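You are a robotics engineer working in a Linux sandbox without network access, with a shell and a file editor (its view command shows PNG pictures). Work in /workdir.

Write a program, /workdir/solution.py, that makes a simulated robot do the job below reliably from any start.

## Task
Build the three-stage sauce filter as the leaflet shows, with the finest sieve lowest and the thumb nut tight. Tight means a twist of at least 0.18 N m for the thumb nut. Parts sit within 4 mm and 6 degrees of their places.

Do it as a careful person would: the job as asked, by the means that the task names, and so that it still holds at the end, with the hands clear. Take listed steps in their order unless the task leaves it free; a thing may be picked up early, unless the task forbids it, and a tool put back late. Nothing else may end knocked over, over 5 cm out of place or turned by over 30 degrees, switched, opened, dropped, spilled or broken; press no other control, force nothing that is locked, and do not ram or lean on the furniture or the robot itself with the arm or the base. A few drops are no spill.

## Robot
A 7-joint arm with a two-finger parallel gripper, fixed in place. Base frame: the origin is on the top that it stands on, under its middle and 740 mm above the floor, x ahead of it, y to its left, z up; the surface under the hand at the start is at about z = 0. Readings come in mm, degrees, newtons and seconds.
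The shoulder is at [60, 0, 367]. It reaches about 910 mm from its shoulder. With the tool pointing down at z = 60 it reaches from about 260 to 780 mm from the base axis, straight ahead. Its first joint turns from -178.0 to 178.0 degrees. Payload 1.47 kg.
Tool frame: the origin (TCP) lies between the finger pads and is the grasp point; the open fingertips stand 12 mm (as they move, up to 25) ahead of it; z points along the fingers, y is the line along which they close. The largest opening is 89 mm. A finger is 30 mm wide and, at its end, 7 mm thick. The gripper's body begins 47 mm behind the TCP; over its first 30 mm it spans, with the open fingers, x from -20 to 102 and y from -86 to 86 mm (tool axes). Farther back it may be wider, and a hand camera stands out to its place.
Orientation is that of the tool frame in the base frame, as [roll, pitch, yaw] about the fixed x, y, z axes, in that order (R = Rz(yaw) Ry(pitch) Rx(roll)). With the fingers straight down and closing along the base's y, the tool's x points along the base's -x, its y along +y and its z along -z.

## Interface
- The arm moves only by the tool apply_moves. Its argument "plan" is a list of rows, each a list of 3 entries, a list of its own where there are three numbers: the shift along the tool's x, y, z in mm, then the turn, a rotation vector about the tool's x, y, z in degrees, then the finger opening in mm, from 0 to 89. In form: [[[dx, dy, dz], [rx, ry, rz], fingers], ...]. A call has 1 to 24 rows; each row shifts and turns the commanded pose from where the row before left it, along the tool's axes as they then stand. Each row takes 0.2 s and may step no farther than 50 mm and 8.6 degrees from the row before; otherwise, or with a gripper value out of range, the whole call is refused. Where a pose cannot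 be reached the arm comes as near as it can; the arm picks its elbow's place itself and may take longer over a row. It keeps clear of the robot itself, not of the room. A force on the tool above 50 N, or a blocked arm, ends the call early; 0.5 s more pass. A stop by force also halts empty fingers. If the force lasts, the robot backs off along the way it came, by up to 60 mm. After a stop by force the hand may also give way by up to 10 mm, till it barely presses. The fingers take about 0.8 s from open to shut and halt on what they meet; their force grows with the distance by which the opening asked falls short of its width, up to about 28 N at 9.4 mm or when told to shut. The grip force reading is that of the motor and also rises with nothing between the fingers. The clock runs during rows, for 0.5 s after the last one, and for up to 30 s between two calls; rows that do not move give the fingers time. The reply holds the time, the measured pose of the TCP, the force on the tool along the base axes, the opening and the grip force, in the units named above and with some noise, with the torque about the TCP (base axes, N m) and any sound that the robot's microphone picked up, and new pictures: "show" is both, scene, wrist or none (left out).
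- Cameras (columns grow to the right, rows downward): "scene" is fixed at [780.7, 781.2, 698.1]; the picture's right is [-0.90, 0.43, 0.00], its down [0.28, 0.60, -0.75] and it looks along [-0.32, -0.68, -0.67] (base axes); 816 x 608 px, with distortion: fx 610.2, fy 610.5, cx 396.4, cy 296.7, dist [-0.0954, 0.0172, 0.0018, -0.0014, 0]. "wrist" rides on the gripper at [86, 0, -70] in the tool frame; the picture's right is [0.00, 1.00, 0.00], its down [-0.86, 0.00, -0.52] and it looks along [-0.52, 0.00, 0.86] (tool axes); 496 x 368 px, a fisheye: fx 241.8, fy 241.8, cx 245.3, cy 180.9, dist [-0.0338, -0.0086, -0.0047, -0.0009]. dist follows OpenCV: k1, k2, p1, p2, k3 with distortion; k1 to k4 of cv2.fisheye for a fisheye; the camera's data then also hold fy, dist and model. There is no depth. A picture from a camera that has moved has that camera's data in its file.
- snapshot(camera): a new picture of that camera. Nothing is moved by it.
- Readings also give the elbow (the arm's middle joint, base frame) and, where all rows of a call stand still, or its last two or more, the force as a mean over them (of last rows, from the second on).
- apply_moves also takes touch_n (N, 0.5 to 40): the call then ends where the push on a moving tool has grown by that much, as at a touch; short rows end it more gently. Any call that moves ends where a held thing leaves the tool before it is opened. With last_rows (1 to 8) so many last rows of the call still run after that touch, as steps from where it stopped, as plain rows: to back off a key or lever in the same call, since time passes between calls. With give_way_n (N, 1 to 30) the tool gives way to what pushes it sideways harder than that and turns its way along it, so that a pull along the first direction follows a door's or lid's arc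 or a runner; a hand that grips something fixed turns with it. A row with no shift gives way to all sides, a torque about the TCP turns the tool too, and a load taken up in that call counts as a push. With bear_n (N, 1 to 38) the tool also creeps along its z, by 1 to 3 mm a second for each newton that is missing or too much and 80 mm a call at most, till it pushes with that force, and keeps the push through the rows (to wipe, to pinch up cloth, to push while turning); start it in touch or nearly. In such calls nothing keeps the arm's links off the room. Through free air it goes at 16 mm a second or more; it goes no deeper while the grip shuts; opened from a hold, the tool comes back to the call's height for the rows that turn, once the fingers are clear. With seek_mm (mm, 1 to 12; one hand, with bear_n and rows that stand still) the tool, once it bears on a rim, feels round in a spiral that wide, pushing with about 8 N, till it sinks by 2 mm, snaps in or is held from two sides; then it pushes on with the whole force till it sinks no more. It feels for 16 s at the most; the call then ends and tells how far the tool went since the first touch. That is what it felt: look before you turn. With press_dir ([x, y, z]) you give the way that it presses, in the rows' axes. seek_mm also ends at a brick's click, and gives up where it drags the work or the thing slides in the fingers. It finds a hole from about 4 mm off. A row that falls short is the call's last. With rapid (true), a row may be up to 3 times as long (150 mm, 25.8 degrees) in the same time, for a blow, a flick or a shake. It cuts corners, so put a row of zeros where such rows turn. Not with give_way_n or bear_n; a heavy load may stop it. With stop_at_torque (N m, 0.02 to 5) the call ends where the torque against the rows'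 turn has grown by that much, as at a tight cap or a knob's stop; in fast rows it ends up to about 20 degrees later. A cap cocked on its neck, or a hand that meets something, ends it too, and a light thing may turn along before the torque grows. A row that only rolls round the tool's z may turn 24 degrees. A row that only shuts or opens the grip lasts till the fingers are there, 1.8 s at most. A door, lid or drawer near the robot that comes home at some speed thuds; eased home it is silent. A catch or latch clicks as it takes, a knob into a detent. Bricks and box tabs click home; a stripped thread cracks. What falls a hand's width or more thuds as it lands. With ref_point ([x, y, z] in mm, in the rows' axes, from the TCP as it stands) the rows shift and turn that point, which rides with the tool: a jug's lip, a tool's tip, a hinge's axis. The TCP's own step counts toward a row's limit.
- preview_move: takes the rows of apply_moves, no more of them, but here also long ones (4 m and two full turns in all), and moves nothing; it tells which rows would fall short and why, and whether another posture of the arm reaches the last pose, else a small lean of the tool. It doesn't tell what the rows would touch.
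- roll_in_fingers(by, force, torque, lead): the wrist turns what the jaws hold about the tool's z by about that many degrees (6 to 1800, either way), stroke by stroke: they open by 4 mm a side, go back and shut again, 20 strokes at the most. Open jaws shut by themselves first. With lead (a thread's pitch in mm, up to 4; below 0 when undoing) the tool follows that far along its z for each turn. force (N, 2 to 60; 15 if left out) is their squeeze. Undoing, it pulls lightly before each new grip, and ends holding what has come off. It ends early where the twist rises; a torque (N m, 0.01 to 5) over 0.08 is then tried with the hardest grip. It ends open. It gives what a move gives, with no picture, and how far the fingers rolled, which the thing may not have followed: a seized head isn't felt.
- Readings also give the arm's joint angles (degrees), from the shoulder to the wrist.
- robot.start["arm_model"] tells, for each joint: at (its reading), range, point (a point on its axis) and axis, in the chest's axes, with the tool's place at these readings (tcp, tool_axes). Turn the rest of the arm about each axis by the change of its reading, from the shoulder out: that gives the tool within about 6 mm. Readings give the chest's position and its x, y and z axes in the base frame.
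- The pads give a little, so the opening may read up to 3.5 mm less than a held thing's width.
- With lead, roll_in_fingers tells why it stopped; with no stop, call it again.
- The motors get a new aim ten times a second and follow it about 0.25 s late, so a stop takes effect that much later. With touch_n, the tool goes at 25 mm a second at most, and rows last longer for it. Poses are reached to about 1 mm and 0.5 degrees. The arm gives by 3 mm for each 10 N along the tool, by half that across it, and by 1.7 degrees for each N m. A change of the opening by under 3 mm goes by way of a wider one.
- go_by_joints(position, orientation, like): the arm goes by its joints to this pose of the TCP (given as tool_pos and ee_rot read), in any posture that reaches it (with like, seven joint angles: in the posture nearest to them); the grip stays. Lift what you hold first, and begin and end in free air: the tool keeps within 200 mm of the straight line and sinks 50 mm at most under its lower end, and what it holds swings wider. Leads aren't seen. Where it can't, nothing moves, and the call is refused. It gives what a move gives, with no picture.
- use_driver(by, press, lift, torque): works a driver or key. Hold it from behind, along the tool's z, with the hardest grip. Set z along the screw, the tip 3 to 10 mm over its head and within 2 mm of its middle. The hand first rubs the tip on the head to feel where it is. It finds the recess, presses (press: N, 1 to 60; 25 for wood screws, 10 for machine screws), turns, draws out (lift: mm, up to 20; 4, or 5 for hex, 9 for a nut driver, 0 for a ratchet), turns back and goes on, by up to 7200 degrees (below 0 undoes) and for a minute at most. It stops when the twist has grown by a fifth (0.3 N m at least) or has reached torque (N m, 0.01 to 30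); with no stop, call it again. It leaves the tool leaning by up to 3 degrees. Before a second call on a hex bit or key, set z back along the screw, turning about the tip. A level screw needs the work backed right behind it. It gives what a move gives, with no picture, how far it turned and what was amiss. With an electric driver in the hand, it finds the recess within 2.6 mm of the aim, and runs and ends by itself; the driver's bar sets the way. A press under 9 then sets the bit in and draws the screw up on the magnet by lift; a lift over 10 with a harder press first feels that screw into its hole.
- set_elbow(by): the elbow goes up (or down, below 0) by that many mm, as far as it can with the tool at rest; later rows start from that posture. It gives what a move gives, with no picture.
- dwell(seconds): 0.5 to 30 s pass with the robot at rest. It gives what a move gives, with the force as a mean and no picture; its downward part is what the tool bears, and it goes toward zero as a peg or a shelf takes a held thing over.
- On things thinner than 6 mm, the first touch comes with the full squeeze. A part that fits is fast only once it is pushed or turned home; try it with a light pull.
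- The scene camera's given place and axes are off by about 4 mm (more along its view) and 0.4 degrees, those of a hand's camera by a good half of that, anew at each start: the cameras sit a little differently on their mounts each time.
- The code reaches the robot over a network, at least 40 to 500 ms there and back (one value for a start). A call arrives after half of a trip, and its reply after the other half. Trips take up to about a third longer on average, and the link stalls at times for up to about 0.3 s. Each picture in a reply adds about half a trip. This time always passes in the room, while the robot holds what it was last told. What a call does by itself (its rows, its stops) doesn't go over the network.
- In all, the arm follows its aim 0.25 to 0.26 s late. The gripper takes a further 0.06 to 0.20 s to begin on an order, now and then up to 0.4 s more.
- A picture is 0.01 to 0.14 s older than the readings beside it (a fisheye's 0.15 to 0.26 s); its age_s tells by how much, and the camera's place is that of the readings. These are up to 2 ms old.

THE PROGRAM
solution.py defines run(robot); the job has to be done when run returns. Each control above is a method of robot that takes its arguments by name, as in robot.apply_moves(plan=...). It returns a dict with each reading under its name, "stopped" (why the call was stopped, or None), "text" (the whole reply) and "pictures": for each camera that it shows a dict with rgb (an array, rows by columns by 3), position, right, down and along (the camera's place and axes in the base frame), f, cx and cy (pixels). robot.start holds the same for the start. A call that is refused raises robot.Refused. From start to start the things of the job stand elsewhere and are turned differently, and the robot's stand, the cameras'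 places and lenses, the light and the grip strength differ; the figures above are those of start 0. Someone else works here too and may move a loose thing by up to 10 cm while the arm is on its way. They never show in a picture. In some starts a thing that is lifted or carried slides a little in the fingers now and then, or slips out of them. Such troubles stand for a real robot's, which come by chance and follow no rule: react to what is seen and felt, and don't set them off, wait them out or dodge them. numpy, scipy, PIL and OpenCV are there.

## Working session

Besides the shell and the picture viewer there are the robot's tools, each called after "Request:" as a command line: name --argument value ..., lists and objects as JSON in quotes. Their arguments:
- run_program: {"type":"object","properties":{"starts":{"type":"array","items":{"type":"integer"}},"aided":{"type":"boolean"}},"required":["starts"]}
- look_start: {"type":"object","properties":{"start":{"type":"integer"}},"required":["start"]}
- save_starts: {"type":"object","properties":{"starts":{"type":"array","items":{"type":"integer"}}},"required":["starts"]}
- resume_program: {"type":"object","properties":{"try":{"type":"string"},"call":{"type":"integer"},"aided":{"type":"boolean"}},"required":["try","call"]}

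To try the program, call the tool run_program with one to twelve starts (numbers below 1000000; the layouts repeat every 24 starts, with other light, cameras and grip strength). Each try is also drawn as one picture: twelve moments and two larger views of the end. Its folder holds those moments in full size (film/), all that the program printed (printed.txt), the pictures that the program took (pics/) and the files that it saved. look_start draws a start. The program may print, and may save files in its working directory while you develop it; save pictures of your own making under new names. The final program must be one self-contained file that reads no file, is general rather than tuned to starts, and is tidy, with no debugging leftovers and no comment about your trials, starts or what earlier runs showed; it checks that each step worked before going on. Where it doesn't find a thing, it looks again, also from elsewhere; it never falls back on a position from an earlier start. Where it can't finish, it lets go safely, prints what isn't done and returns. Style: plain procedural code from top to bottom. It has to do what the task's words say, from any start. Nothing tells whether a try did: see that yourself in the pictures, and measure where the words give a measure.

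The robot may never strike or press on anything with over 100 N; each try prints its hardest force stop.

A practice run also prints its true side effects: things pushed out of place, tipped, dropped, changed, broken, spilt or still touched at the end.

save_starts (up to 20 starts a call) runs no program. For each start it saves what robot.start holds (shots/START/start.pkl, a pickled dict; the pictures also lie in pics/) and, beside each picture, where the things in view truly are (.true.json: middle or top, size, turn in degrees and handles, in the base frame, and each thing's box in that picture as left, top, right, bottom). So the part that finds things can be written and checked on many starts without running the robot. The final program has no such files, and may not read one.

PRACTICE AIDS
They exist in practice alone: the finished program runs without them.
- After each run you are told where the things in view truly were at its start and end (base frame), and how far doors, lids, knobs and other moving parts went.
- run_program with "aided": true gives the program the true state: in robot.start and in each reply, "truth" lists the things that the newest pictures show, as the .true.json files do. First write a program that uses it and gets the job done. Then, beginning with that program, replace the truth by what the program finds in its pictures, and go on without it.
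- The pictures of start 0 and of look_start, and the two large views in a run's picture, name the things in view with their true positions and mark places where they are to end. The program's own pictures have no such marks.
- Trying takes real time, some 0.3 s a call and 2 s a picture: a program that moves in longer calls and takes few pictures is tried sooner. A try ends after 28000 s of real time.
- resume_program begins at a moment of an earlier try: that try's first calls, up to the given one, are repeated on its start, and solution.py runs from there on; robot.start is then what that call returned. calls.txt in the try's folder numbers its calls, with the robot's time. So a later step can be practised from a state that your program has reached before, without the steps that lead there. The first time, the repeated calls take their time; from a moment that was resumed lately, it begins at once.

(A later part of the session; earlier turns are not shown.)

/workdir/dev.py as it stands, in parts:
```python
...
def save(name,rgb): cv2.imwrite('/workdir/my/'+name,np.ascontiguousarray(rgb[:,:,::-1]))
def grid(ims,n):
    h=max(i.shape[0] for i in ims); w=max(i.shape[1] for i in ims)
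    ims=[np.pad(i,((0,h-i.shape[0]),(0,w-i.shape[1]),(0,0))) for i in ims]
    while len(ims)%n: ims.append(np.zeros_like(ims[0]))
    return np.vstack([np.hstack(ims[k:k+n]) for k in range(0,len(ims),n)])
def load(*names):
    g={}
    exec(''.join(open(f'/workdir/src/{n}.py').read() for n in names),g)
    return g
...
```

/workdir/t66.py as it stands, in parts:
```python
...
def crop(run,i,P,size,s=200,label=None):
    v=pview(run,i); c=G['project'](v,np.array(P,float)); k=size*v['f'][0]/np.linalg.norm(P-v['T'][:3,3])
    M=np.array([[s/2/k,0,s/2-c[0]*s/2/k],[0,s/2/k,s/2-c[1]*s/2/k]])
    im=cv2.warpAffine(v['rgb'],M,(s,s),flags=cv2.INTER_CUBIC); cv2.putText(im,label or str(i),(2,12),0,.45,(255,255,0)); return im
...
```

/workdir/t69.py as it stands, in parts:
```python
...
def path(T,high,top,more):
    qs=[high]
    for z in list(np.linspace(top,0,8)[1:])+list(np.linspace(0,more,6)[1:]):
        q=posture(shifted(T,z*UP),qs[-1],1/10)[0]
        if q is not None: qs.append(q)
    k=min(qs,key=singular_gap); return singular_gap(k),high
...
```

Request:
run_program --starts '[201,202,203,204,205,206,207,208,209,210,211,212]'

```text
start 201: the program ran to its end; ended at 727 s after 224 calls; force stops 0; side effects: none; picture: runs/027_start201/film.png
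truly, at the start (base frame, mm): sieve stand middle [506.0, 157.0, 65.0], turned -140.0 degrees; catch jar middle [679.0, 439.0, 42.0], turned -135.0 degrees; long sleeve middle [615.0, 375.0, 51.0], turned -135.0 degrees; ring arm middle [785.0, 331.0, 23.0], turned 47.0 degrees; steel funnel middle [654.0, 190.0, 26.0], turned 134.0 degrees; fine blue sieve middle [205.0, -38.0, 23.0], turned -138.0 degrees; medium yellow sieve middle [390.0, 73.0, 23.0], turned 177.0 degrees; coarse red sieve middle [255.0, 31.0, 23.0], turned -40.0 degrees; feed cup middle [369.0, -119.0, 27.0], turned -34.0 degrees; splash plate middle [340.0, -23.0, 26.0], turned -159.0 degrees; feed cup lid middle [448.0, -15.0, 24.0], turned -26.0 degrees; thumb nut middle [588.0, 236.0, 22.0], turned -46.0 degrees; sieve board middle [311.0, -17.0, 5.0], turned -138.0 degrees; funnel board middle [650.0, 333.0, 23.0], turned -135.0 degrees
truly, at the end (base frame, mm): sieve stand middle [505.0, 149.0, 65.0], turned -142.0 degrees; catch jar middle [487.0, 174.0, 45.0], turned 135.0 degrees; long sleeve middle [537.0, 108.0, 54.0], turned -161.0 degrees; ring arm middle [506.0, 149.0, 108.0], turned -142.0 degrees; steel funnel middle [487.0, 173.0, 95.0], turned 139.0 degrees; fine blue sieve middle [487.0, 174.0, 126.0], turned -101.0 degrees; medium yellow sieve middle [487.0, 174.0, 144.0], turned -160.0 degrees; coarse red sieve middle [486.0, 174.0, 162.0], turned -32.0 degrees; feed cup middle [486.0, 175.0, 189.0], turned 3.0 degrees; feed cup lid middle [486.0, 175.0, 217.0], turned -33.0 degrees; thumb nut middle [537.0, 108.0, 132.0], turned -79.0 degrees; filter leaflet middle [694.0, -3.0, 133.0], turned -132.0 degrees; funnel board middle [650.0, 333.0, 23.0], turned -135.0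 degrees; sieve board middle [311.0, -17.0, 5.0], turned -138.0 degrees
The filter is built and the thumb nut is tight.

start 202: the program ran to its end; ended at 693 s after 233 calls; force stops 0; side effects: none; picture: runs/027_start202/film.png
truly, at the start (base frame, mm): sieve stand middle [483.0, -147.0, 65.0], turned -45.0 degrees; catch jar middle [199.0, 70.0, 42.0], turned -47.0 degrees; long sleeve middle [428.0, -107.0, 24.0], turned 41.0 degrees; ring arm middle [300.0, 149.0, 23.0], turned 40.0 degrees; steel funnel middle [378.0, 63.0, 36.0], turned -42.0 degrees; fine blue sieve middle [670.0, -430.0, 23.0], turned -45.0 degrees; medium yellow sieve middle [539.0, -299.0, 23.0], turned -45.0 degrees; coarse red sieve middle [604.0, -364.0, 23.0], turned -45.0 degrees; feed cup middle [785.0, -310.0, 28.0], turned 1.0 degrees; splash plate middle [698.0, -261.0, 26.0], turned 83.0 degrees; feed cup lid middle [628.0, -168.0, 21.0], turned 20.0 degrees; thumb nut middle [466.0, -27.0, 15.0], turned -135.0 degrees; filter leaflet middle [700.0, 28.0, 133.0], turned -44.0 degrees; funnel board middle [304.0, 37.0, 23.0], turned -47.0 degrees
truly, at the end (base frame, mm): sieve stand middle [482.0, -145.0, 65.0], turned -43.0 degrees; catch jar middle [462.0, -167.0, 45.0], turned -117.0 degrees; long sleeve middle [518.0, -107.0, 54.0], turned -162.0 degrees; ring arm middle [482.0, -145.0, 108.0], turned -44.0 degrees; steel funnel middle [462.0, -167.0, 95.0], turned -102.0 degrees; fine blue sieve middle [461.0, -167.0, 126.0], turned -14.0 degrees; medium yellow sieve middle [461.0, -167.0, 144.0], turned -29.0 degrees; coarse red sieve middle [460.0, -167.0, 162.0], turned -30.0 degrees; feed cup middle [460.0, -168.0, 189.0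], turned 104.0 degrees; feed cup lid middle [459.0, -168.0, 217.0], turned 10.0 degrees; thumb nut middle [518.0, -107.0, 132.0], turned 130.0 degrees; filter leaflet middle [700.0, 28.0, 133.0], turned -44.0 degrees; sieve board middle [643.0, -325.0, 5.0], turned -45.0 degrees; funnel board middle [304.0, 37.0, 23.0], turned -47.0 degrees
The filter is built and the thumb nut is tight.

start 203: the program ran to its end; ended at 572 s after 195 calls; force stops 0; side effects: none; picture: runs/027_start203/film.png
truly, at the start (base frame, mm): sieve stand middle [490.0, 225.0, 65.0], turned -135.0 degrees; catch jar middle [679.0, 509.0, 42.0], turned -135.0 degrees; long sleeve middle [524.0, 244.0, 26.0], turned 151.0 degrees; ring arm middle [712.0, 404.0, 23.0], turned 135.0 degrees; steel funnel middle [551.0, 382.0, 38.0], turned -135.0 degrees; fine blue sieve middle [223.0, 52.0, 23.0], turned -136.0 degrees; medium yellow sieve middle [257.0, 206.0, 13.0], turned -86.0 degrees; coarse red sieve middle [290.0, 117.0, 23.0], turned -136.0 degrees; feed cup middle [328.0, -22.0, 32.0], turned 7.0 degrees; splash plate middle [427.0, 46.0, 26.0], turned -174.0 degrees; feed cup lid middle [388.0, 150.0, 24.0], turned -77.0 degrees; thumb nut middle [631.0, 232.0, 12.0], turned 48.0 degrees; sieve board middle [328.0, 77.0, 5.0], turned -136.0 degrees
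truly, at the end (base frame, mm): sieve stand middle [490.0, 220.0, 65.0], turned -136.0 degrees; catch jar middle [468.0, 241.0, 45.0], turned 119.0 degrees; long sleeve middle [526.0, 182.0, 54.0], turned 52.0 degrees; ring arm middle [490.0, 219.0, 108.0], turned -136.0 degrees; steel funnel middle [470.0, 242.0, 95.0], turned -136.0 degrees; fine blue sieve middle [469.0, 242.0, 126.0], turned -153.0 degrees; medium yellow sieve middle [470.0, 242.0, 144.0], turned -87.0 degrees; coarse red sieve middle [470.0, 242.0, 162.0], turned -138.0 degrees; feed cup middle [470.0, 241.0, 189.0], turned 21.0 degrees; feed cup lid middle [470.0, 242.0, 217.0], turned -64.0 degrees; thumb nut middle [526.0, 182.0, 132.0], turned 36.0 degrees; filter leaflet middle [659.0, 11.0, 133.0], turned -131.0 degrees; sieve board middle [328.0, 77.0, 5.0], turned -136.0 degrees; funnel board middle [651.0, 403.0, 23.0], turned -135.0 degrees
The filter is built and the thumb nut is tight.

start 204: the program ran to its end; ended at 607 s after 183 calls; force stops 0; side effects: none; picture: runs/027_start204/film.png
truly, at the start (base frame, mm): sieve stand middle [510.0, 142.0, 65.0], turned -119.0 degrees; catch jar middle [679.0, 439.0, 42.0], turned -135.0 degrees; long sleeve middle [615.0, 375.0, 51.0], turned -135.0 degrees; ring arm middle [712.0, 333.0, 23.0], turned 135.0 degrees; steel funnel middle [551.0, 311.0, 38.0], turned -135.0 degrees; fine blue sieve middle [205.0, -37.0, 23.0], turned -141.0 degrees; medium yellow sieve middle [349.0, 81.0, 23.0], turned -141.0 degrees; coarse red sieve middle [286.0, 0.0, 23.0], turned -42.0 degrees; feed cup middle [273.0, -154.0, 32.0], turned 122.0 degrees; splash plate middle [318.0, -81.0, 26.0], turned 71.0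 degrees; feed cup lid middle [420.0, -28.0, 24.0], turned -136.0 degrees; thumb nut middle [701.0, 223.0, 12.0], turned 37.0 degrees; filter leaflet middle [666.0, -36.0, 133.0], turned -132.0 degrees; sieve board middle [312.0, -20.0, 5.0], turned -141.0 degrees; funnel board middle [650.0, 333.0, 23.0], turned -135.0 degrees
truly, at the end (base frame, mm): sieve stand middle [509.0, 138.0, 65.0], turned -122.0 degrees; catch jar middle [484.0, 154.0, 45.0], turned 73.0 degrees; long sleeve middle [553.0, 110.0, 54.0], turned -170.0 degrees; ring arm middle [510.0, 138.0, 108.0], turned -123.0 degrees; steel funnel middle [485.0, 154.0, 95.0], turned -167.0 degrees; fine blue sieve middle [485.0, 155.0, 126.0], turned -98.0 degrees; medium yellow sieve middle [485.0, 155.0, 144.0], turned -158.0 degrees; coarse red sieve middle [485.0, 156.0, 162.0], turned -15.0 degrees; feed cup middle [484.0, 155.0, 189.0], turned 146.0 degrees; feed cup lid middle [483.0, 156.0, 217.0], turned -123.0 degrees; thumb nut middle [553.0, 110.0, 132.0], turned -67.0 degrees; filter leaflet middle [666.0, -36.0, 133.0], turned -132.0 degrees; funnel board middle [650.0, 333.0, 23.0], turned -135.0 degrees; sieve board middle [312.0, -20.0, 5.0], turned -141.0 degrees
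The filter is built and the thumb nut is tight.

start 205: the program ran to its end; ended at 585 s after 205 calls; force stops 0; side effects: none; picture: runs/027_start205/film.png
truly, at the start (base frame, mm): sieve stand middle [499.0, -132.0, 65.0], turned 137.0 degrees; catch jar middle [201.0, 56.0, 42.0], turned -42.0 degrees; long sleeve middle [409.0, -131.0, 24.0], turned -132.0 degrees; ring arm middle [271.0, 191.0, 23.0], turned -166.0 degrees; steel funnel middle [336.0, -64.0, 38.0], turned -42.0 degrees; fine blue sieve middle [706.0, -257.0, 23.0], turned -40.0 degrees; medium yellow sieve middle [539.0, -299.0, 23.0], turned -45.0 degrees; coarse red sieve middle [720.0, -361.0, 23.0], turned -37.0 degrees; feed cup middle [807.0, -294.0, 22.0], turned 167.0 degrees; splash plate middle [493.0, -374.0, 16.0], turned 49.0 degrees; feed cup lid middle [624.0, -187.0, 24.0], turned 66.0 degrees; thumb nut middle [423.0, 45.0, 22.0], turned 65.0 degrees; filter leaflet middle [697.0, 30.0, 133.0], turned -40.0 degrees; funnel board middle [308.0, 34.0, 23.0], turned -42.0 degrees
truly, at the end (base frame, mm): sieve stand middle [499.0, -132.0, 65.0], turned 137.0 degrees; catch jar middle [519.0, -109.0, 45.0], turned -70.0 degrees; long sleeve middle [463.0, -170.0, 54.0], turned -27.0 degrees; ring arm middle [498.0, -133.0, 108.0], turned 137.0 degrees; steel funnel middle [519.0, -110.0, 95.0], turned -39.0 degrees; fine blue sieve middle [519.0, -110.0, 126.0], turned -23.0 degrees; medium yellow sieve middle [518.0, -110.0, 144.0], turned -13.0 degrees; coarse red sieve middle [519.0, -110.0, 162.0], turned -20.0 degrees; feed cup middle [519.0, -110.0, 189.0], turned -57.0 degrees; feed cup lid middle [519.0, -109.0, 217.0], turned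 67.0 degrees; thumb nut middle [463.0, -171.0, 132.0], turned 61.0 degrees; filter leaflet middle [697.0, 30.0, 133.0], turned -40.0 degrees; funnel board middle [308.0, 34.0, 23.0], turned -42.0 degrees; sieve board middle [643.0, -325.0, 5.0], turned -45.0 degrees
The filter is built and the thumb nut is tight.

start 206: the program ran to its end; ended at 586 s after 207 calls; force stops 0; side effects: none; picture: runs/027_start206/film.png
truly, at the start (base frame, mm): sieve stand middle [502.0, 131.0, 65.0], turned -124.0 degrees; catch jar middle [716.0, 237.0, 38.0], turned 5.0 degrees; long sleeve middle [615.0, 375.0, 51.0], turned -135.0 degrees; ring arm middle [799.0, 299.0, 20.0], turned 59.0 degrees; steel funnel middle [551.0, 311.0, 38.0], turned -135.0 degrees; fine blue sieve middle [252.0, -86.0, 23.0], turned -29.0 degrees; medium yellow sieve middle [457.0, -12.0, 19.0], turned -152.0 degrees; coarse red sieve middle [272.0, 32.0, 23.0], turned -135.0 degrees; feed cup middle [364.0, -134.0, 22.0], turned -150.0 degrees; splash plate middle [371.0, 50.0, 26.0], turned 62.0 degrees; feed cup lid middle [246.0, 129.0, 14.0], turned 18.0 degrees; thumb nut middle [607.0, 199.0, 22.0], turned -37.0 degrees; funnel board middle [650.0, 333.0, 23.0], turned -135.0 degrees; sieve board middle [311.0, -7.0, 5.0], turned -135.0 degrees
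truly, at the end (base frame, mm): sieve stand middle [505.0, 125.0, 65.0], turned -128.0 degrees; catch jar middle [482.0, 145.0, 45.0], turned 12.0 degrees; long sleeve middle [546.0, 93.0, 54.0], turned -158.0 degrees; ring arm middle [506.0, 125.0, 108.0], turned -129.0 degrees; steel funnel middle [483.0, 143.0, 95.0], turned -128.0 degrees; fine blue sieve middle [482.0, 144.0, 126.0], turned -7.0 degrees; medium yellow sieve middle [483.0, 144.0, 144.0], turned -66.0 degrees; coarse red sieve middle [484.0, 144.0, 162.0], turned -128.0 degrees; feed cup middle [484.0, 144.0, 189.0], turned -128.0 degrees; feed cup lid middle [483.0, 144.0, 217.0], turned 2.0 degrees; thumb nut middle [546.0, 92.0, 132.0], turned -58.0 degrees; filter leaflet middle [706.0, -4.0, 133.0], turned -133.0 degrees; sieve board middle [311.0, -7.0, 5.0], turned -135.0 degrees; funnel board middle [650.0, 333.0, 23.0], turned -135.0 degrees
The lid slipped out of the fingers.
The filter is built and the thumb nut is tight.

start 207: the program ran to its end; ended at 569 s after 195 calls; force stops 0; side effects: none; picture: runs/027_start207/film.png
truly, at the start (base frame, mm): sieve stand middle [501.0, 171.0, 65.0], turned -135.0 degrees; catch jar middle [679.0, 439.0, 42.0], turned -135.0 degrees; long sleeve middle [698.0, 206.0, 41.0], turned -175.0 degrees; ring arm middle [712.0, 333.0, 23.0], turned 135.0 degrees; steel funnel middle [551.0, 311.0, 38.0], turned -135.0 degrees; fine blue sieve middle [206.0, -34.0, 23.0], turned -135.0 degrees; medium yellow sieve middle [338.0, 98.0, 23.0], turned -135.0 degrees; coarse red sieve middle [267.0, 42.0, 23.0], turned -148.0 degrees; feed cup middle [337.0, -145.0, 27.0], turned -113.0 degrees; splash plate middle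 [369.0, -37.0, 26.0], turned -170.0 degrees; feed cup lid middle [466.0, 3.0, 21.0], turned -36.0 degrees; thumb nut middle [757.0, 256.0, 12.0], turned 147.0 degrees; filter leaflet middle [657.0, -30.0, 133.0], turned -137.0 degrees; sieve board middle [311.0, -7.0, 5.0], turned -135.0 degrees
truly, at the end (base frame, mm): sieve stand middle [501.0, 171.0, 65.0], turned -135.0 degrees; catch jar middle [480.0, 191.0, 45.0], turned 111.0 degrees; long sleeve middle [538.0, 134.0, 54.0], turned -175.0 degrees; ring arm middle [502.0, 170.0, 108.0], turned -135.0 degrees; steel funnel middle [480.0, 192.0, 95.0], turned -135.0 degrees; fine blue sieve middle [481.0, 192.0, 126.0], turned -104.0 degrees; medium yellow sieve middle [481.0, 193.0, 144.0], turned -150.0 degrees; coarse red sieve middle [481.0, 193.0, 162.0], turned -135.0 degrees; feed cup middle [481.0, 192.0, 189.0], turned -58.0 degrees; feed cup lid middle [480.0, 193.0, 217.0], turned -33.0 degrees; thumb nut middle [539.0, 134.0, 132.0], turned 178.0 degrees; filter leaflet middle [657.0, -30.0, 133.0], turned -137.0 degrees; funnel board middle [650.0, 333.0, 23.0], turned -135.0 degrees; sieve board middle [311.0, -7.0, 5.0], turned -135.0 degrees
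The filter is built and the thumb nut is tight.

start 208: the program ran to its end; ended at 597 s after 206 calls; force stops 0; side effects: none; picture: runs/027_start208/film.png
truly, at the start (base frame, mm): sieve stand middle [404.0, 70.0, 65.0], turned -136.0 degrees; catch jar middle [602.0, 368.0, 42.0], turned -134.0 degrees; long sleeve middle [481.0, 89.0, 24.0], turned 134.0 degrees; ring arm middle [724.0, 257.0, 20.0], turned 165.0 degrees; steel funnel middle [476.0, 239.0, 38.0], turned -134.0 degrees; fine blue sieve middle [316.0, -203.0, 13.0], turned -137.0 degrees; medium yellow sieve middle [267.0, 27.0, 23.0], turned -135.0 degrees; coarse red sieve middle [191.0, -41.0, 23.0], turned -107.0 degrees; feed cup middle [201.0, -201.0, 32.0], turned 133.0 degrees; splash plate middle [260.0, -144.0, 26.0], turned 155.0 degrees; feed cup lid middle [347.0, -66.0, 24.0], turned -59.0 degrees; thumb nut middle [566.0, 90.0, 12.0], turned 147.0 degrees; funnel board middle [575.0, 262.0, 23.0], turned -134.0 degrees
truly, at the end (base frame, mm): sieve stand middle [403.0, 69.0, 65.0], turned -137.0 degrees; catch jar middle [382.0, 92.0, 45.0], turned -167.0 degrees; long sleeve middle [438.0, 30.0, 54.0], turned -93.0 degrees; ring arm middle [403.0, 68.0, 108.0], turned -137.0 degrees; steel funnel middle [382.0, 91.0, 95.0], turned -121.0 degrees; fine blue sieve middle [382.0, 92.0, 126.0], turned -64.0 degrees; medium yellow sieve middle [381.0, 92.0, 144.0], turned -92.0 degrees; coarse red sieve middle [381.0, 91.0, 162.0], turned -79.0 degrees; feed cup middle [381.0, 91.0, 189.0], turned -154.0 degrees; feed cup lid middle [381.0, 90.0, 217.0], turned -13.0 degrees; thumb nut middle [439.0, 31.0, 132.0], turned 111.0 degrees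; filter leaflet middle [597.0, -97.0, 133.0], turned -134.0 degrees; sieve board middle [240.0, -78.0, 5.0], turned -135.0 degrees; funnel board middle [575.0, 262.0, 23.0], turned -134.0 degrees
The filter is built and the thumb nut is tight.

start 209: the program ran to its end; ended at 576 s after 182 calls; force stops 0; side effects: none; picture: runs/027_start209/film.png
truly, at the start (base frame, mm): sieve stand middle [476.0, -130.0, 65.0], turned -42.0 degrees; catch jar middle [198.0, 42.0, 42.0], turned -45.0 degrees; long sleeve middle [373.0, 32.0, 51.0], turned 90.0 degrees; ring arm middle [325.0, 134.0, 23.0], turned -165.0 degrees; steel funnel middle [325.0, -85.0, 38.0], turned -45.0 degrees; fine blue sieve middle [670.0, -430.0, 23.0], turned -45.0 degrees; medium yellow sieve middle [530.0, -255.0, 23.0], turned -29.0 degrees; coarse red sieve middle [570.0, -396.0, 21.0], turned -6.0 degrees; feed cup middle [788.0, -308.0, 27.0], turned 69.0 degrees; splash plate middle [680.0, -286.0, 26.0], turned -60.0 degrees; feed cup lid middle [633.0, -164.0, 20.0], turned -126.0 degrees; thumb nut middle [439.0, -8.0, 22.0], turned 84.0 degrees; sieve board middle [643.0, -325.0, 5.0], turned -45.0 degrees; funnel board middle [304.0, 14.0, 23.0], turned -45.0 degrees; filter leaflet middle [640.0, 77.0, 133.0], turned -43.0 degrees
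truly, at the end (base frame, mm): sieve stand middle [475.0, -126.0, 65.0], turned -40.0 degrees; catch jar middle [456.0, -149.0, 45.0], turned -99.0 degrees; long sleeve middle [509.0, -86.0, 54.0], turned 78.0 degrees; ring arm middle [475.0, -125.0, 108.0], turned -40.0 degrees; steel funnel middle [455.0, -149.0, 95.0], turned -9.0 degrees; fine blue sieve middle [454.0, -149.0, 126.0], turned -10.0 degrees; medium yellow sieve middle [455.0, -149.0, 144.0], turned -8.0 degrees; coarse red sieve middle [455.0, -150.0, 162.0], turned -44.0 degrees; feed cup middle [454.0, -149.0, 189.0], turned -175.0 degrees; feed cup lid middle [455.0, -150.0, 217.0], turned -111.0 degrees; thumb nut middle [508.0, -86.0, 132.0], turned -29.0 degrees; filter leaflet middle [640.0, 77.0, 133.0], turned -43.0 degrees; funnel board middle [304.0, 14.0, 23.0], turned -45.0 degrees; sieve board middle [643.0, -325.0, 5.0], turned -45.0 degrees
The filter is built and the thumb nut is tight.

start 210: the program ran to its end; ended at 596 s after 200 calls; force stops 0; side effects: none; picture: runs/027_start210/film.png
truly, at the start (base frame, mm): sieve stand middle [454.0, 125.0, 65.0], turned -139.0 degrees; catch jar middle [665.0, 392.0, 42.0], turned -137.0 degrees; long sleeve middle [567.0, 84.0, 41.0], turned -43.0 degrees; ring arm middle [762.0, 295.0, 23.0], turned -32.0 degrees; steel funnel middle [533.0, 269.0, 38.0], turned -137.0 degrees; fine blue sieve middle [171.0, -69.0, 23.0], turned -135.0 degrees; medium yellow sieve middle [356.0, 43.0, 23.0], turned -85.0 degrees; coarse red sieve middle [259.0, -10.0, 23.0], turned 153.0 degrees; feed cup middle [233.0, -218.0, 28.0], turned 114.0 degrees; splash plate middle [284.0, -116.0, 26.0], turned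 -70.0 degrees; feed cup lid middle [400.0, -47.0, 24.0], turned -114.0 degrees; thumb nut middle [597.0, 132.0, 22.0], turned -30.0 degrees; filter leaflet middle [655.0, -87.0, 133.0], turned -134.0 degrees; sieve board middle [276.0, -42.0, 5.0], turned -135.0 degrees
truly, at the end (base frame, mm): sieve stand middle [457.0, 120.0, 65.0], turned -134.0 degrees; catch jar middle [436.0, 140.0, 45.0], turned 137.0 degrees; long sleeve middle [494.0, 83.0, 54.0], turned -27.0 degrees; ring arm middle [457.0, 119.0, 108.0], turned -135.0 degrees; steel funnel middle [435.0, 141.0, 95.0], turned -150.0 degrees; fine blue sieve middle [435.0, 141.0, 126.0], turned -128.0 degrees; medium yellow sieve middle [435.0, 141.0, 144.0], turned -38.0 degrees; coarse red sieve middle [436.0, 140.0, 162.0], turned 166.0 degrees; feed cup middle [436.0, 141.0, 189.0], turned -114.0 degrees; feed cup lid middle [437.0, 142.0, 217.0], turned -98.0 degrees; thumb nut middle [494.0, 83.0, 132.0], turned 172.0 degrees; filter leaflet middle [655.0, -87.0, 133.0], turned -134.0 degrees; funnel board middle [633.0, 287.0, 23.0], turned -137.0 degrees; sieve board middle [276.0, -42.0, 5.0], turned -135.0 degrees
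The filter is built and the thumb nut is tight.

start 211: the program ran to its end; ended at 649 s after 231 calls; force stops 0; side effects: none; picture: runs/027_start211/film.png
truly, at the start (base frame, mm): sieve stand middle [463.0, 92.0, 65.0], turned -136.0 degrees; catch jar middle [643.0, 403.0, 42.0], turned -135.0 degrees; long sleeve middle [635.0, 197.0, 51.0], turned -134.0 degrees; ring arm middle [677.0, 298.0, 23.0], turned 135.0 degrees; steel funnel middle [732.0, 221.0, 26.0], turned -23.0 degrees; fine blue sieve middle [173.0, -81.0, 23.0], turned -140.0 degrees; medium yellow sieve middle [278.0, 57.0, 23.0], turned -80.0 degrees; coarse red sieve middle [285.0, -67.0, 23.0], turned 177.0 degrees; feed cup middle [234.0, -154.0, 32.0], turned -140.0 degrees; splash plate middle [282.0, -225.0, 16.0], turned 97.0 degrees; feed cup lid middle [376.0, -34.0, 24.0], turned -140.0 degrees; thumb nut middle [561.0, 134.0, 15.0], turned 56.0 degrees; funnel board middle [615.0, 297.0, 23.0], turned -135.0 degrees
truly, at the end (base frame, mm): sieve stand middle [462.0, 90.0, 65.0], turned -138.0 degrees; catch jar middle [441.0, 113.0, 45.0], turned -153.0 degrees; long sleeve middle [498.0, 50.0, 54.0], turned 169.0 degrees; ring arm middle [463.0, 90.0, 108.0], turned -138.0 degrees; steel funnel middle [443.0, 113.0, 95.0], turned -100.0 degrees; fine blue sieve middle [442.0, 112.0, 126.0], turned -127.0 degrees; medium yellow sieve middle [442.0, 112.0, 144.0], turned -51.0 degrees; coarse red sieve middle [442.0, 111.0, 162.0], turned -140.0 degrees; feed cup middle [443.0, 111.0, 189.0], turned -82.0 degrees; feed cup lid middle [444.0, 111.0, 217.0], turned -125.0 degrees; thumb nut middle [498.0, 51.0, 132.0], turned 67.0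 degrees; filter leaflet middle [628.0, -95.0, 133.0], turned -131.0 degrees; sieve board middle [279.0, -63.0, 5.0], turned -140.0 degrees; funnel board middle [615.0, 297.0, 23.0], turned -135.0 degrees
The filter is built and the thumb nut is tight.

start 212: the program ran to its end; ended at 627 s after 203 calls; force stops 0; side effects: none; picture: runs/027_start212/film.png
truly, at the start (base frame, mm): sieve stand middle [478.0, 221.0, 65.0], turned -139.0 degrees; catch jar middle [679.0, 509.0, 42.0], turned -135.0 degrees; long sleeve middle [615.0, 446.0, 51.0], turned -135.0 degrees; ring arm middle [788.0, 362.0, 18.0], turned 143.0 degrees; steel funnel middle [605.0, 282.0, 36.0], turned -167.0 degrees; fine blue sieve middle [192.0, 15.0, 23.0], turned -135.0 degrees; medium yellow sieve middle [324.0, 146.0, 23.0], turned -135.0 degrees; coarse red sieve middle [228.0, 117.0, 21.0], turned -73.0 degrees; feed cup middle [259.0, -53.0, 32.0], turned -135.0 degrees; splash plate middle [302.0, -133.0, 16.0], turned 83.0 degrees; feed cup lid middle [334.0, 11.0, 24.0], turned 117.0 degrees; thumb nut middle [501.0, 80.0, 12.0], turned 45.0 degrees; sieve board middle [297.0, 41.0, 5.0], turned -135.0 degrees; filter leaflet middle [693.0, 34.0, 133.0], turned -137.0 degrees
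truly, at the end (base frame, mm): sieve stand middle [478.0, 220.0, 65.0], turned -139.0 degrees; catch jar middle [458.0, 243.0, 45.0], turned 101.0 degrees; long sleeve middle [512.0, 181.0, 54.0], turned -138.0 degrees; ring arm middle [479.0, 220.0, 108.0], turned -140.0 degrees; steel funnel middle [457.0, 243.0, 95.0], turned -161.0 degrees; fine blue sieve middle [458.0, 244.0, 126.0], turned -110.0 degrees; medium yellow sieve middle [458.0, 244.0, 144.0], turned -155.0 degrees; coarse red sieve middle [459.0, 244.0, 162.0], turned -76.0 degrees; feed cup middle [459.0, 244.0, 189.0], turned -113.0 degrees; feed cup lid middle [460.0, 245.0, 217.0], turned 157.0 degrees; thumb nut middle [512.0, 180.0, 132.0], turned 126.0 degrees; filter leaflet middle [693.0, 34.0, 133.0], turned -137.0 degrees; funnel board middle [650.0, 403.0, 23.0], turned -135.0 degrees; sieve board middle [297.0, 41.0, 5.0], turned -135.0 degrees
The cup slipped out of the fingers.
The filter is built and the thumb nut is tight.
```

```bash
cd /workdir; cat t66.py; ls runs/027_start201; ls runs/027_start201/pics | tail -14; tail -32 runs/027_start201/calls.txt | cut -c1-170; grep -h roll_in runs/027_start20[1-3]/calls.txt | cut -c1-260
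```

```text
# crops of a final-build try's wrist pictures round a point: t66.py RUN x y z size ids...
from rv import *
import json
def pview(run,i,cam='wrist'):
    p=json.load(open(f'runs/{run}/pics/{i:03d}_{cam}.json')); p['rgb']=cv2.imread(f'runs/{run}/pics/{i:03d}_{cam}.png')[...,::-1].copy()
    return G['base_view'](p)
def crop(run,i,P,size,s=200,label=None):
    v=pview(run,i); c=G['project'](v,np.array(P,float)); k=size*v['f'][0]/np.linalg.norm(P-v['T'][:3,3])
    M=np.array([[s/2/k,0,s/2-c[0]*s/2/k],[0,s/2/k,s/2-c[1]*s/2/k]])
    im=cv2.warpAffine(v['rgb'],M,(s,s),flags=cv2.INTER_CUBIC); cv2.putText(im,label or str(i),(2,12),0,.45,(255,255,0)); return im
if __name__=='__main__':
    a=sys.argv; save('rv.png',grid([crop(a[1],int(i),np.array(a[2:5],float),float(a[5])) for i in a[6:]],6))
calls.txt
film
film.png
pics
printed.txt
solution.py
233_wrist.json
233_wrist.png
236_scene.json
236_scene.png
236_wrist.json
236_wrist.png
237_wrist.json
237_wrist.png
243_wrist.json
243_wrist.png
244_wrist.json
244_wrist.png
248_wrist.json
248_wrist.png
193 668.6 s go_by_joints
194 669.8 s go_by_joints
195 671.2 s apply_moves
196 675.6 s apply_moves
197 678.5 s apply_moves
198 680.0 s apply_moves
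199 681.8 s apply_moves
200 683.4 s go_by_joints
201 685.4 s go_by_joints
202 687.0 s apply_moves
203 688.9 s apply_moves
204 693.2 s apply_moves
205 694.0 s apply_moves
206 695.6 s apply_moves
207 697.3 s apply_moves
208 698.9 s apply_moves
209 701.5 s go_by_joints
210 702.8 s go_by_joints
211 704.2 s apply_moves
212 707.5 s apply_moves
213 710.5 s apply_moves
214 711.9 s apply_moves
215 713.8 s apply_moves
216 715.6 s go_by_joints
217 716.7 s go_by_joints
218 717.5 s apply_moves
219 719.5 s apply_moves
220 722.6 s apply_moves
221 723.6 s apply_moves
222 724.8 s apply_moves
223 726.2 s apply_moves
224 727.1 s apply_moves
114 433.5 s roll_in_fingers
115 496.9 s roll_in_fingers
116 521.6 s roll_in_fingers
122 413.2 s roll_in_fingers
123 474.3 s roll_in_fingers
124 498.5 s roll_in_fingers
85 295.4 s roll_in_fingers
86 356.2 s roll_in_fingers
87 379.2 s roll_in_fingers
```

View /workdir/runs/027_start212/film.png

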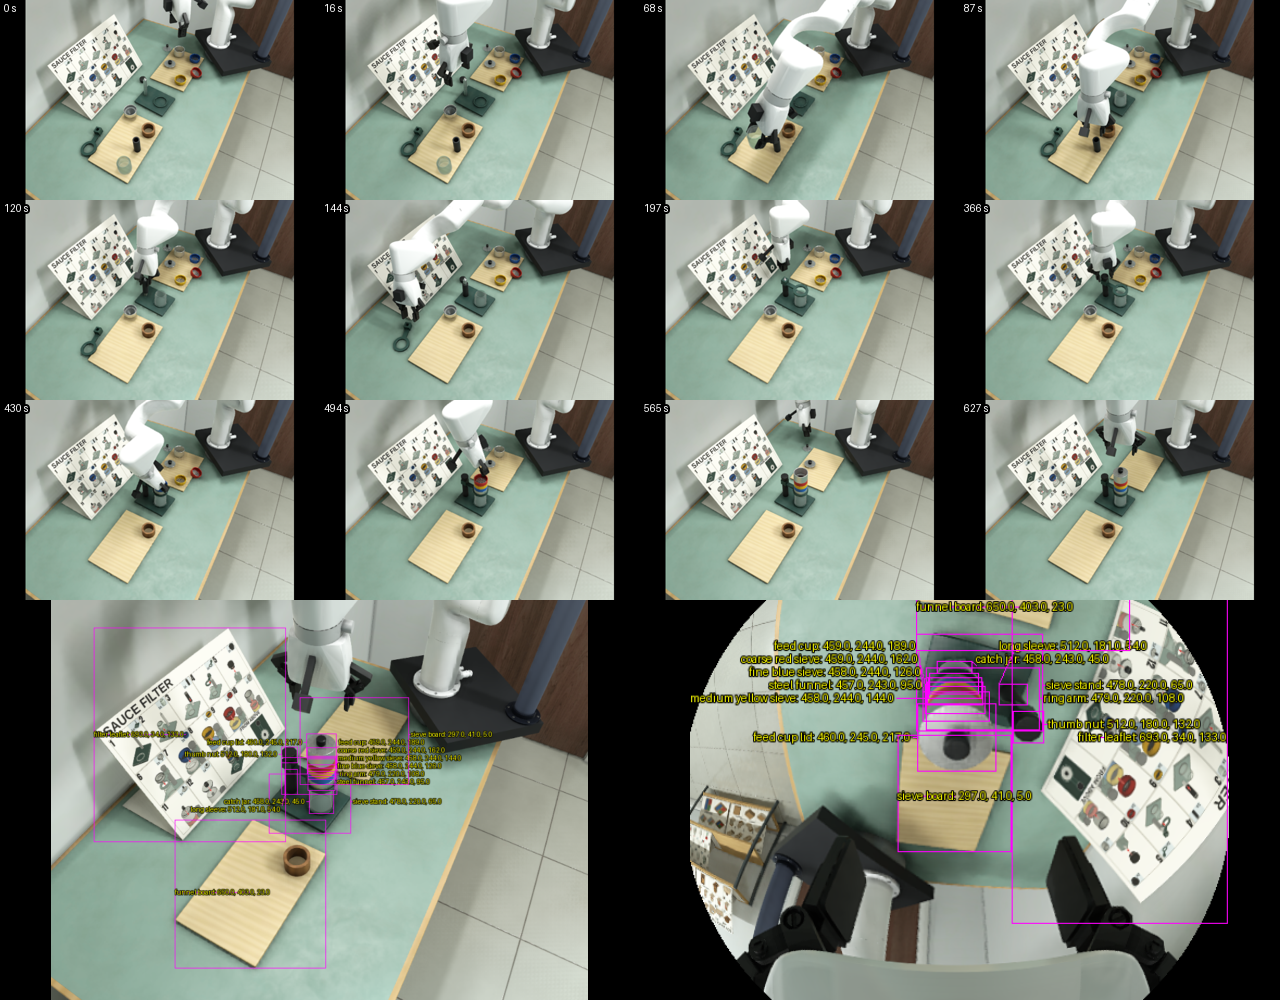

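```bash
cd /workdir && cmp solution.py final_027.py && cmp solution.py runs/027_start212/solution.py && echo same && cat > t71.py <<'E'
from t66 import *
import glob,os
def sheet(prefix,ends,name):
    ims=[]
    for s,(x,y) in ends.items():
        run=f'{prefix}_start{s}'
        w=sorted(int(os.path.basename(p)[:3]) for p in glob.glob(f'runs/{run}/pics/*_wrist.png'))
        sc=sorted(int(os.path.basename(p)[:3]) for p in glob.glob(f'runs/{run}/pics/*_scene.png'))
        # last wrist picture over the cup before the lid is fetched
        c=[i for i in w if i<sc[-1] and i not in sc and np.linalg.norm(np.array(json.load(open(f'runs/{run}/pics/{i:03d}_wrist.json'))['position'])[:2]-[x,y])<115]
        ims.append(crop(run,c[-1],np.array([x,y,200.]),42,s=260,label=f'{s}:{c[-1]}'))
    save(name,grid(ims,4))
if __name__=='__main__':
    sheet('027',{201:(486,175),202:(460,-168),203:(470,241),204:(484,155),205:(519,-110),206:(484,144),207:(481,192),208:(381,91),209:(454,-149),210:(436,141),211:(443,111),212:(459,244)},'plates027.png')
E
python t71.py; ls my/plates027.png
```

```text
same
my/plates027.png
```

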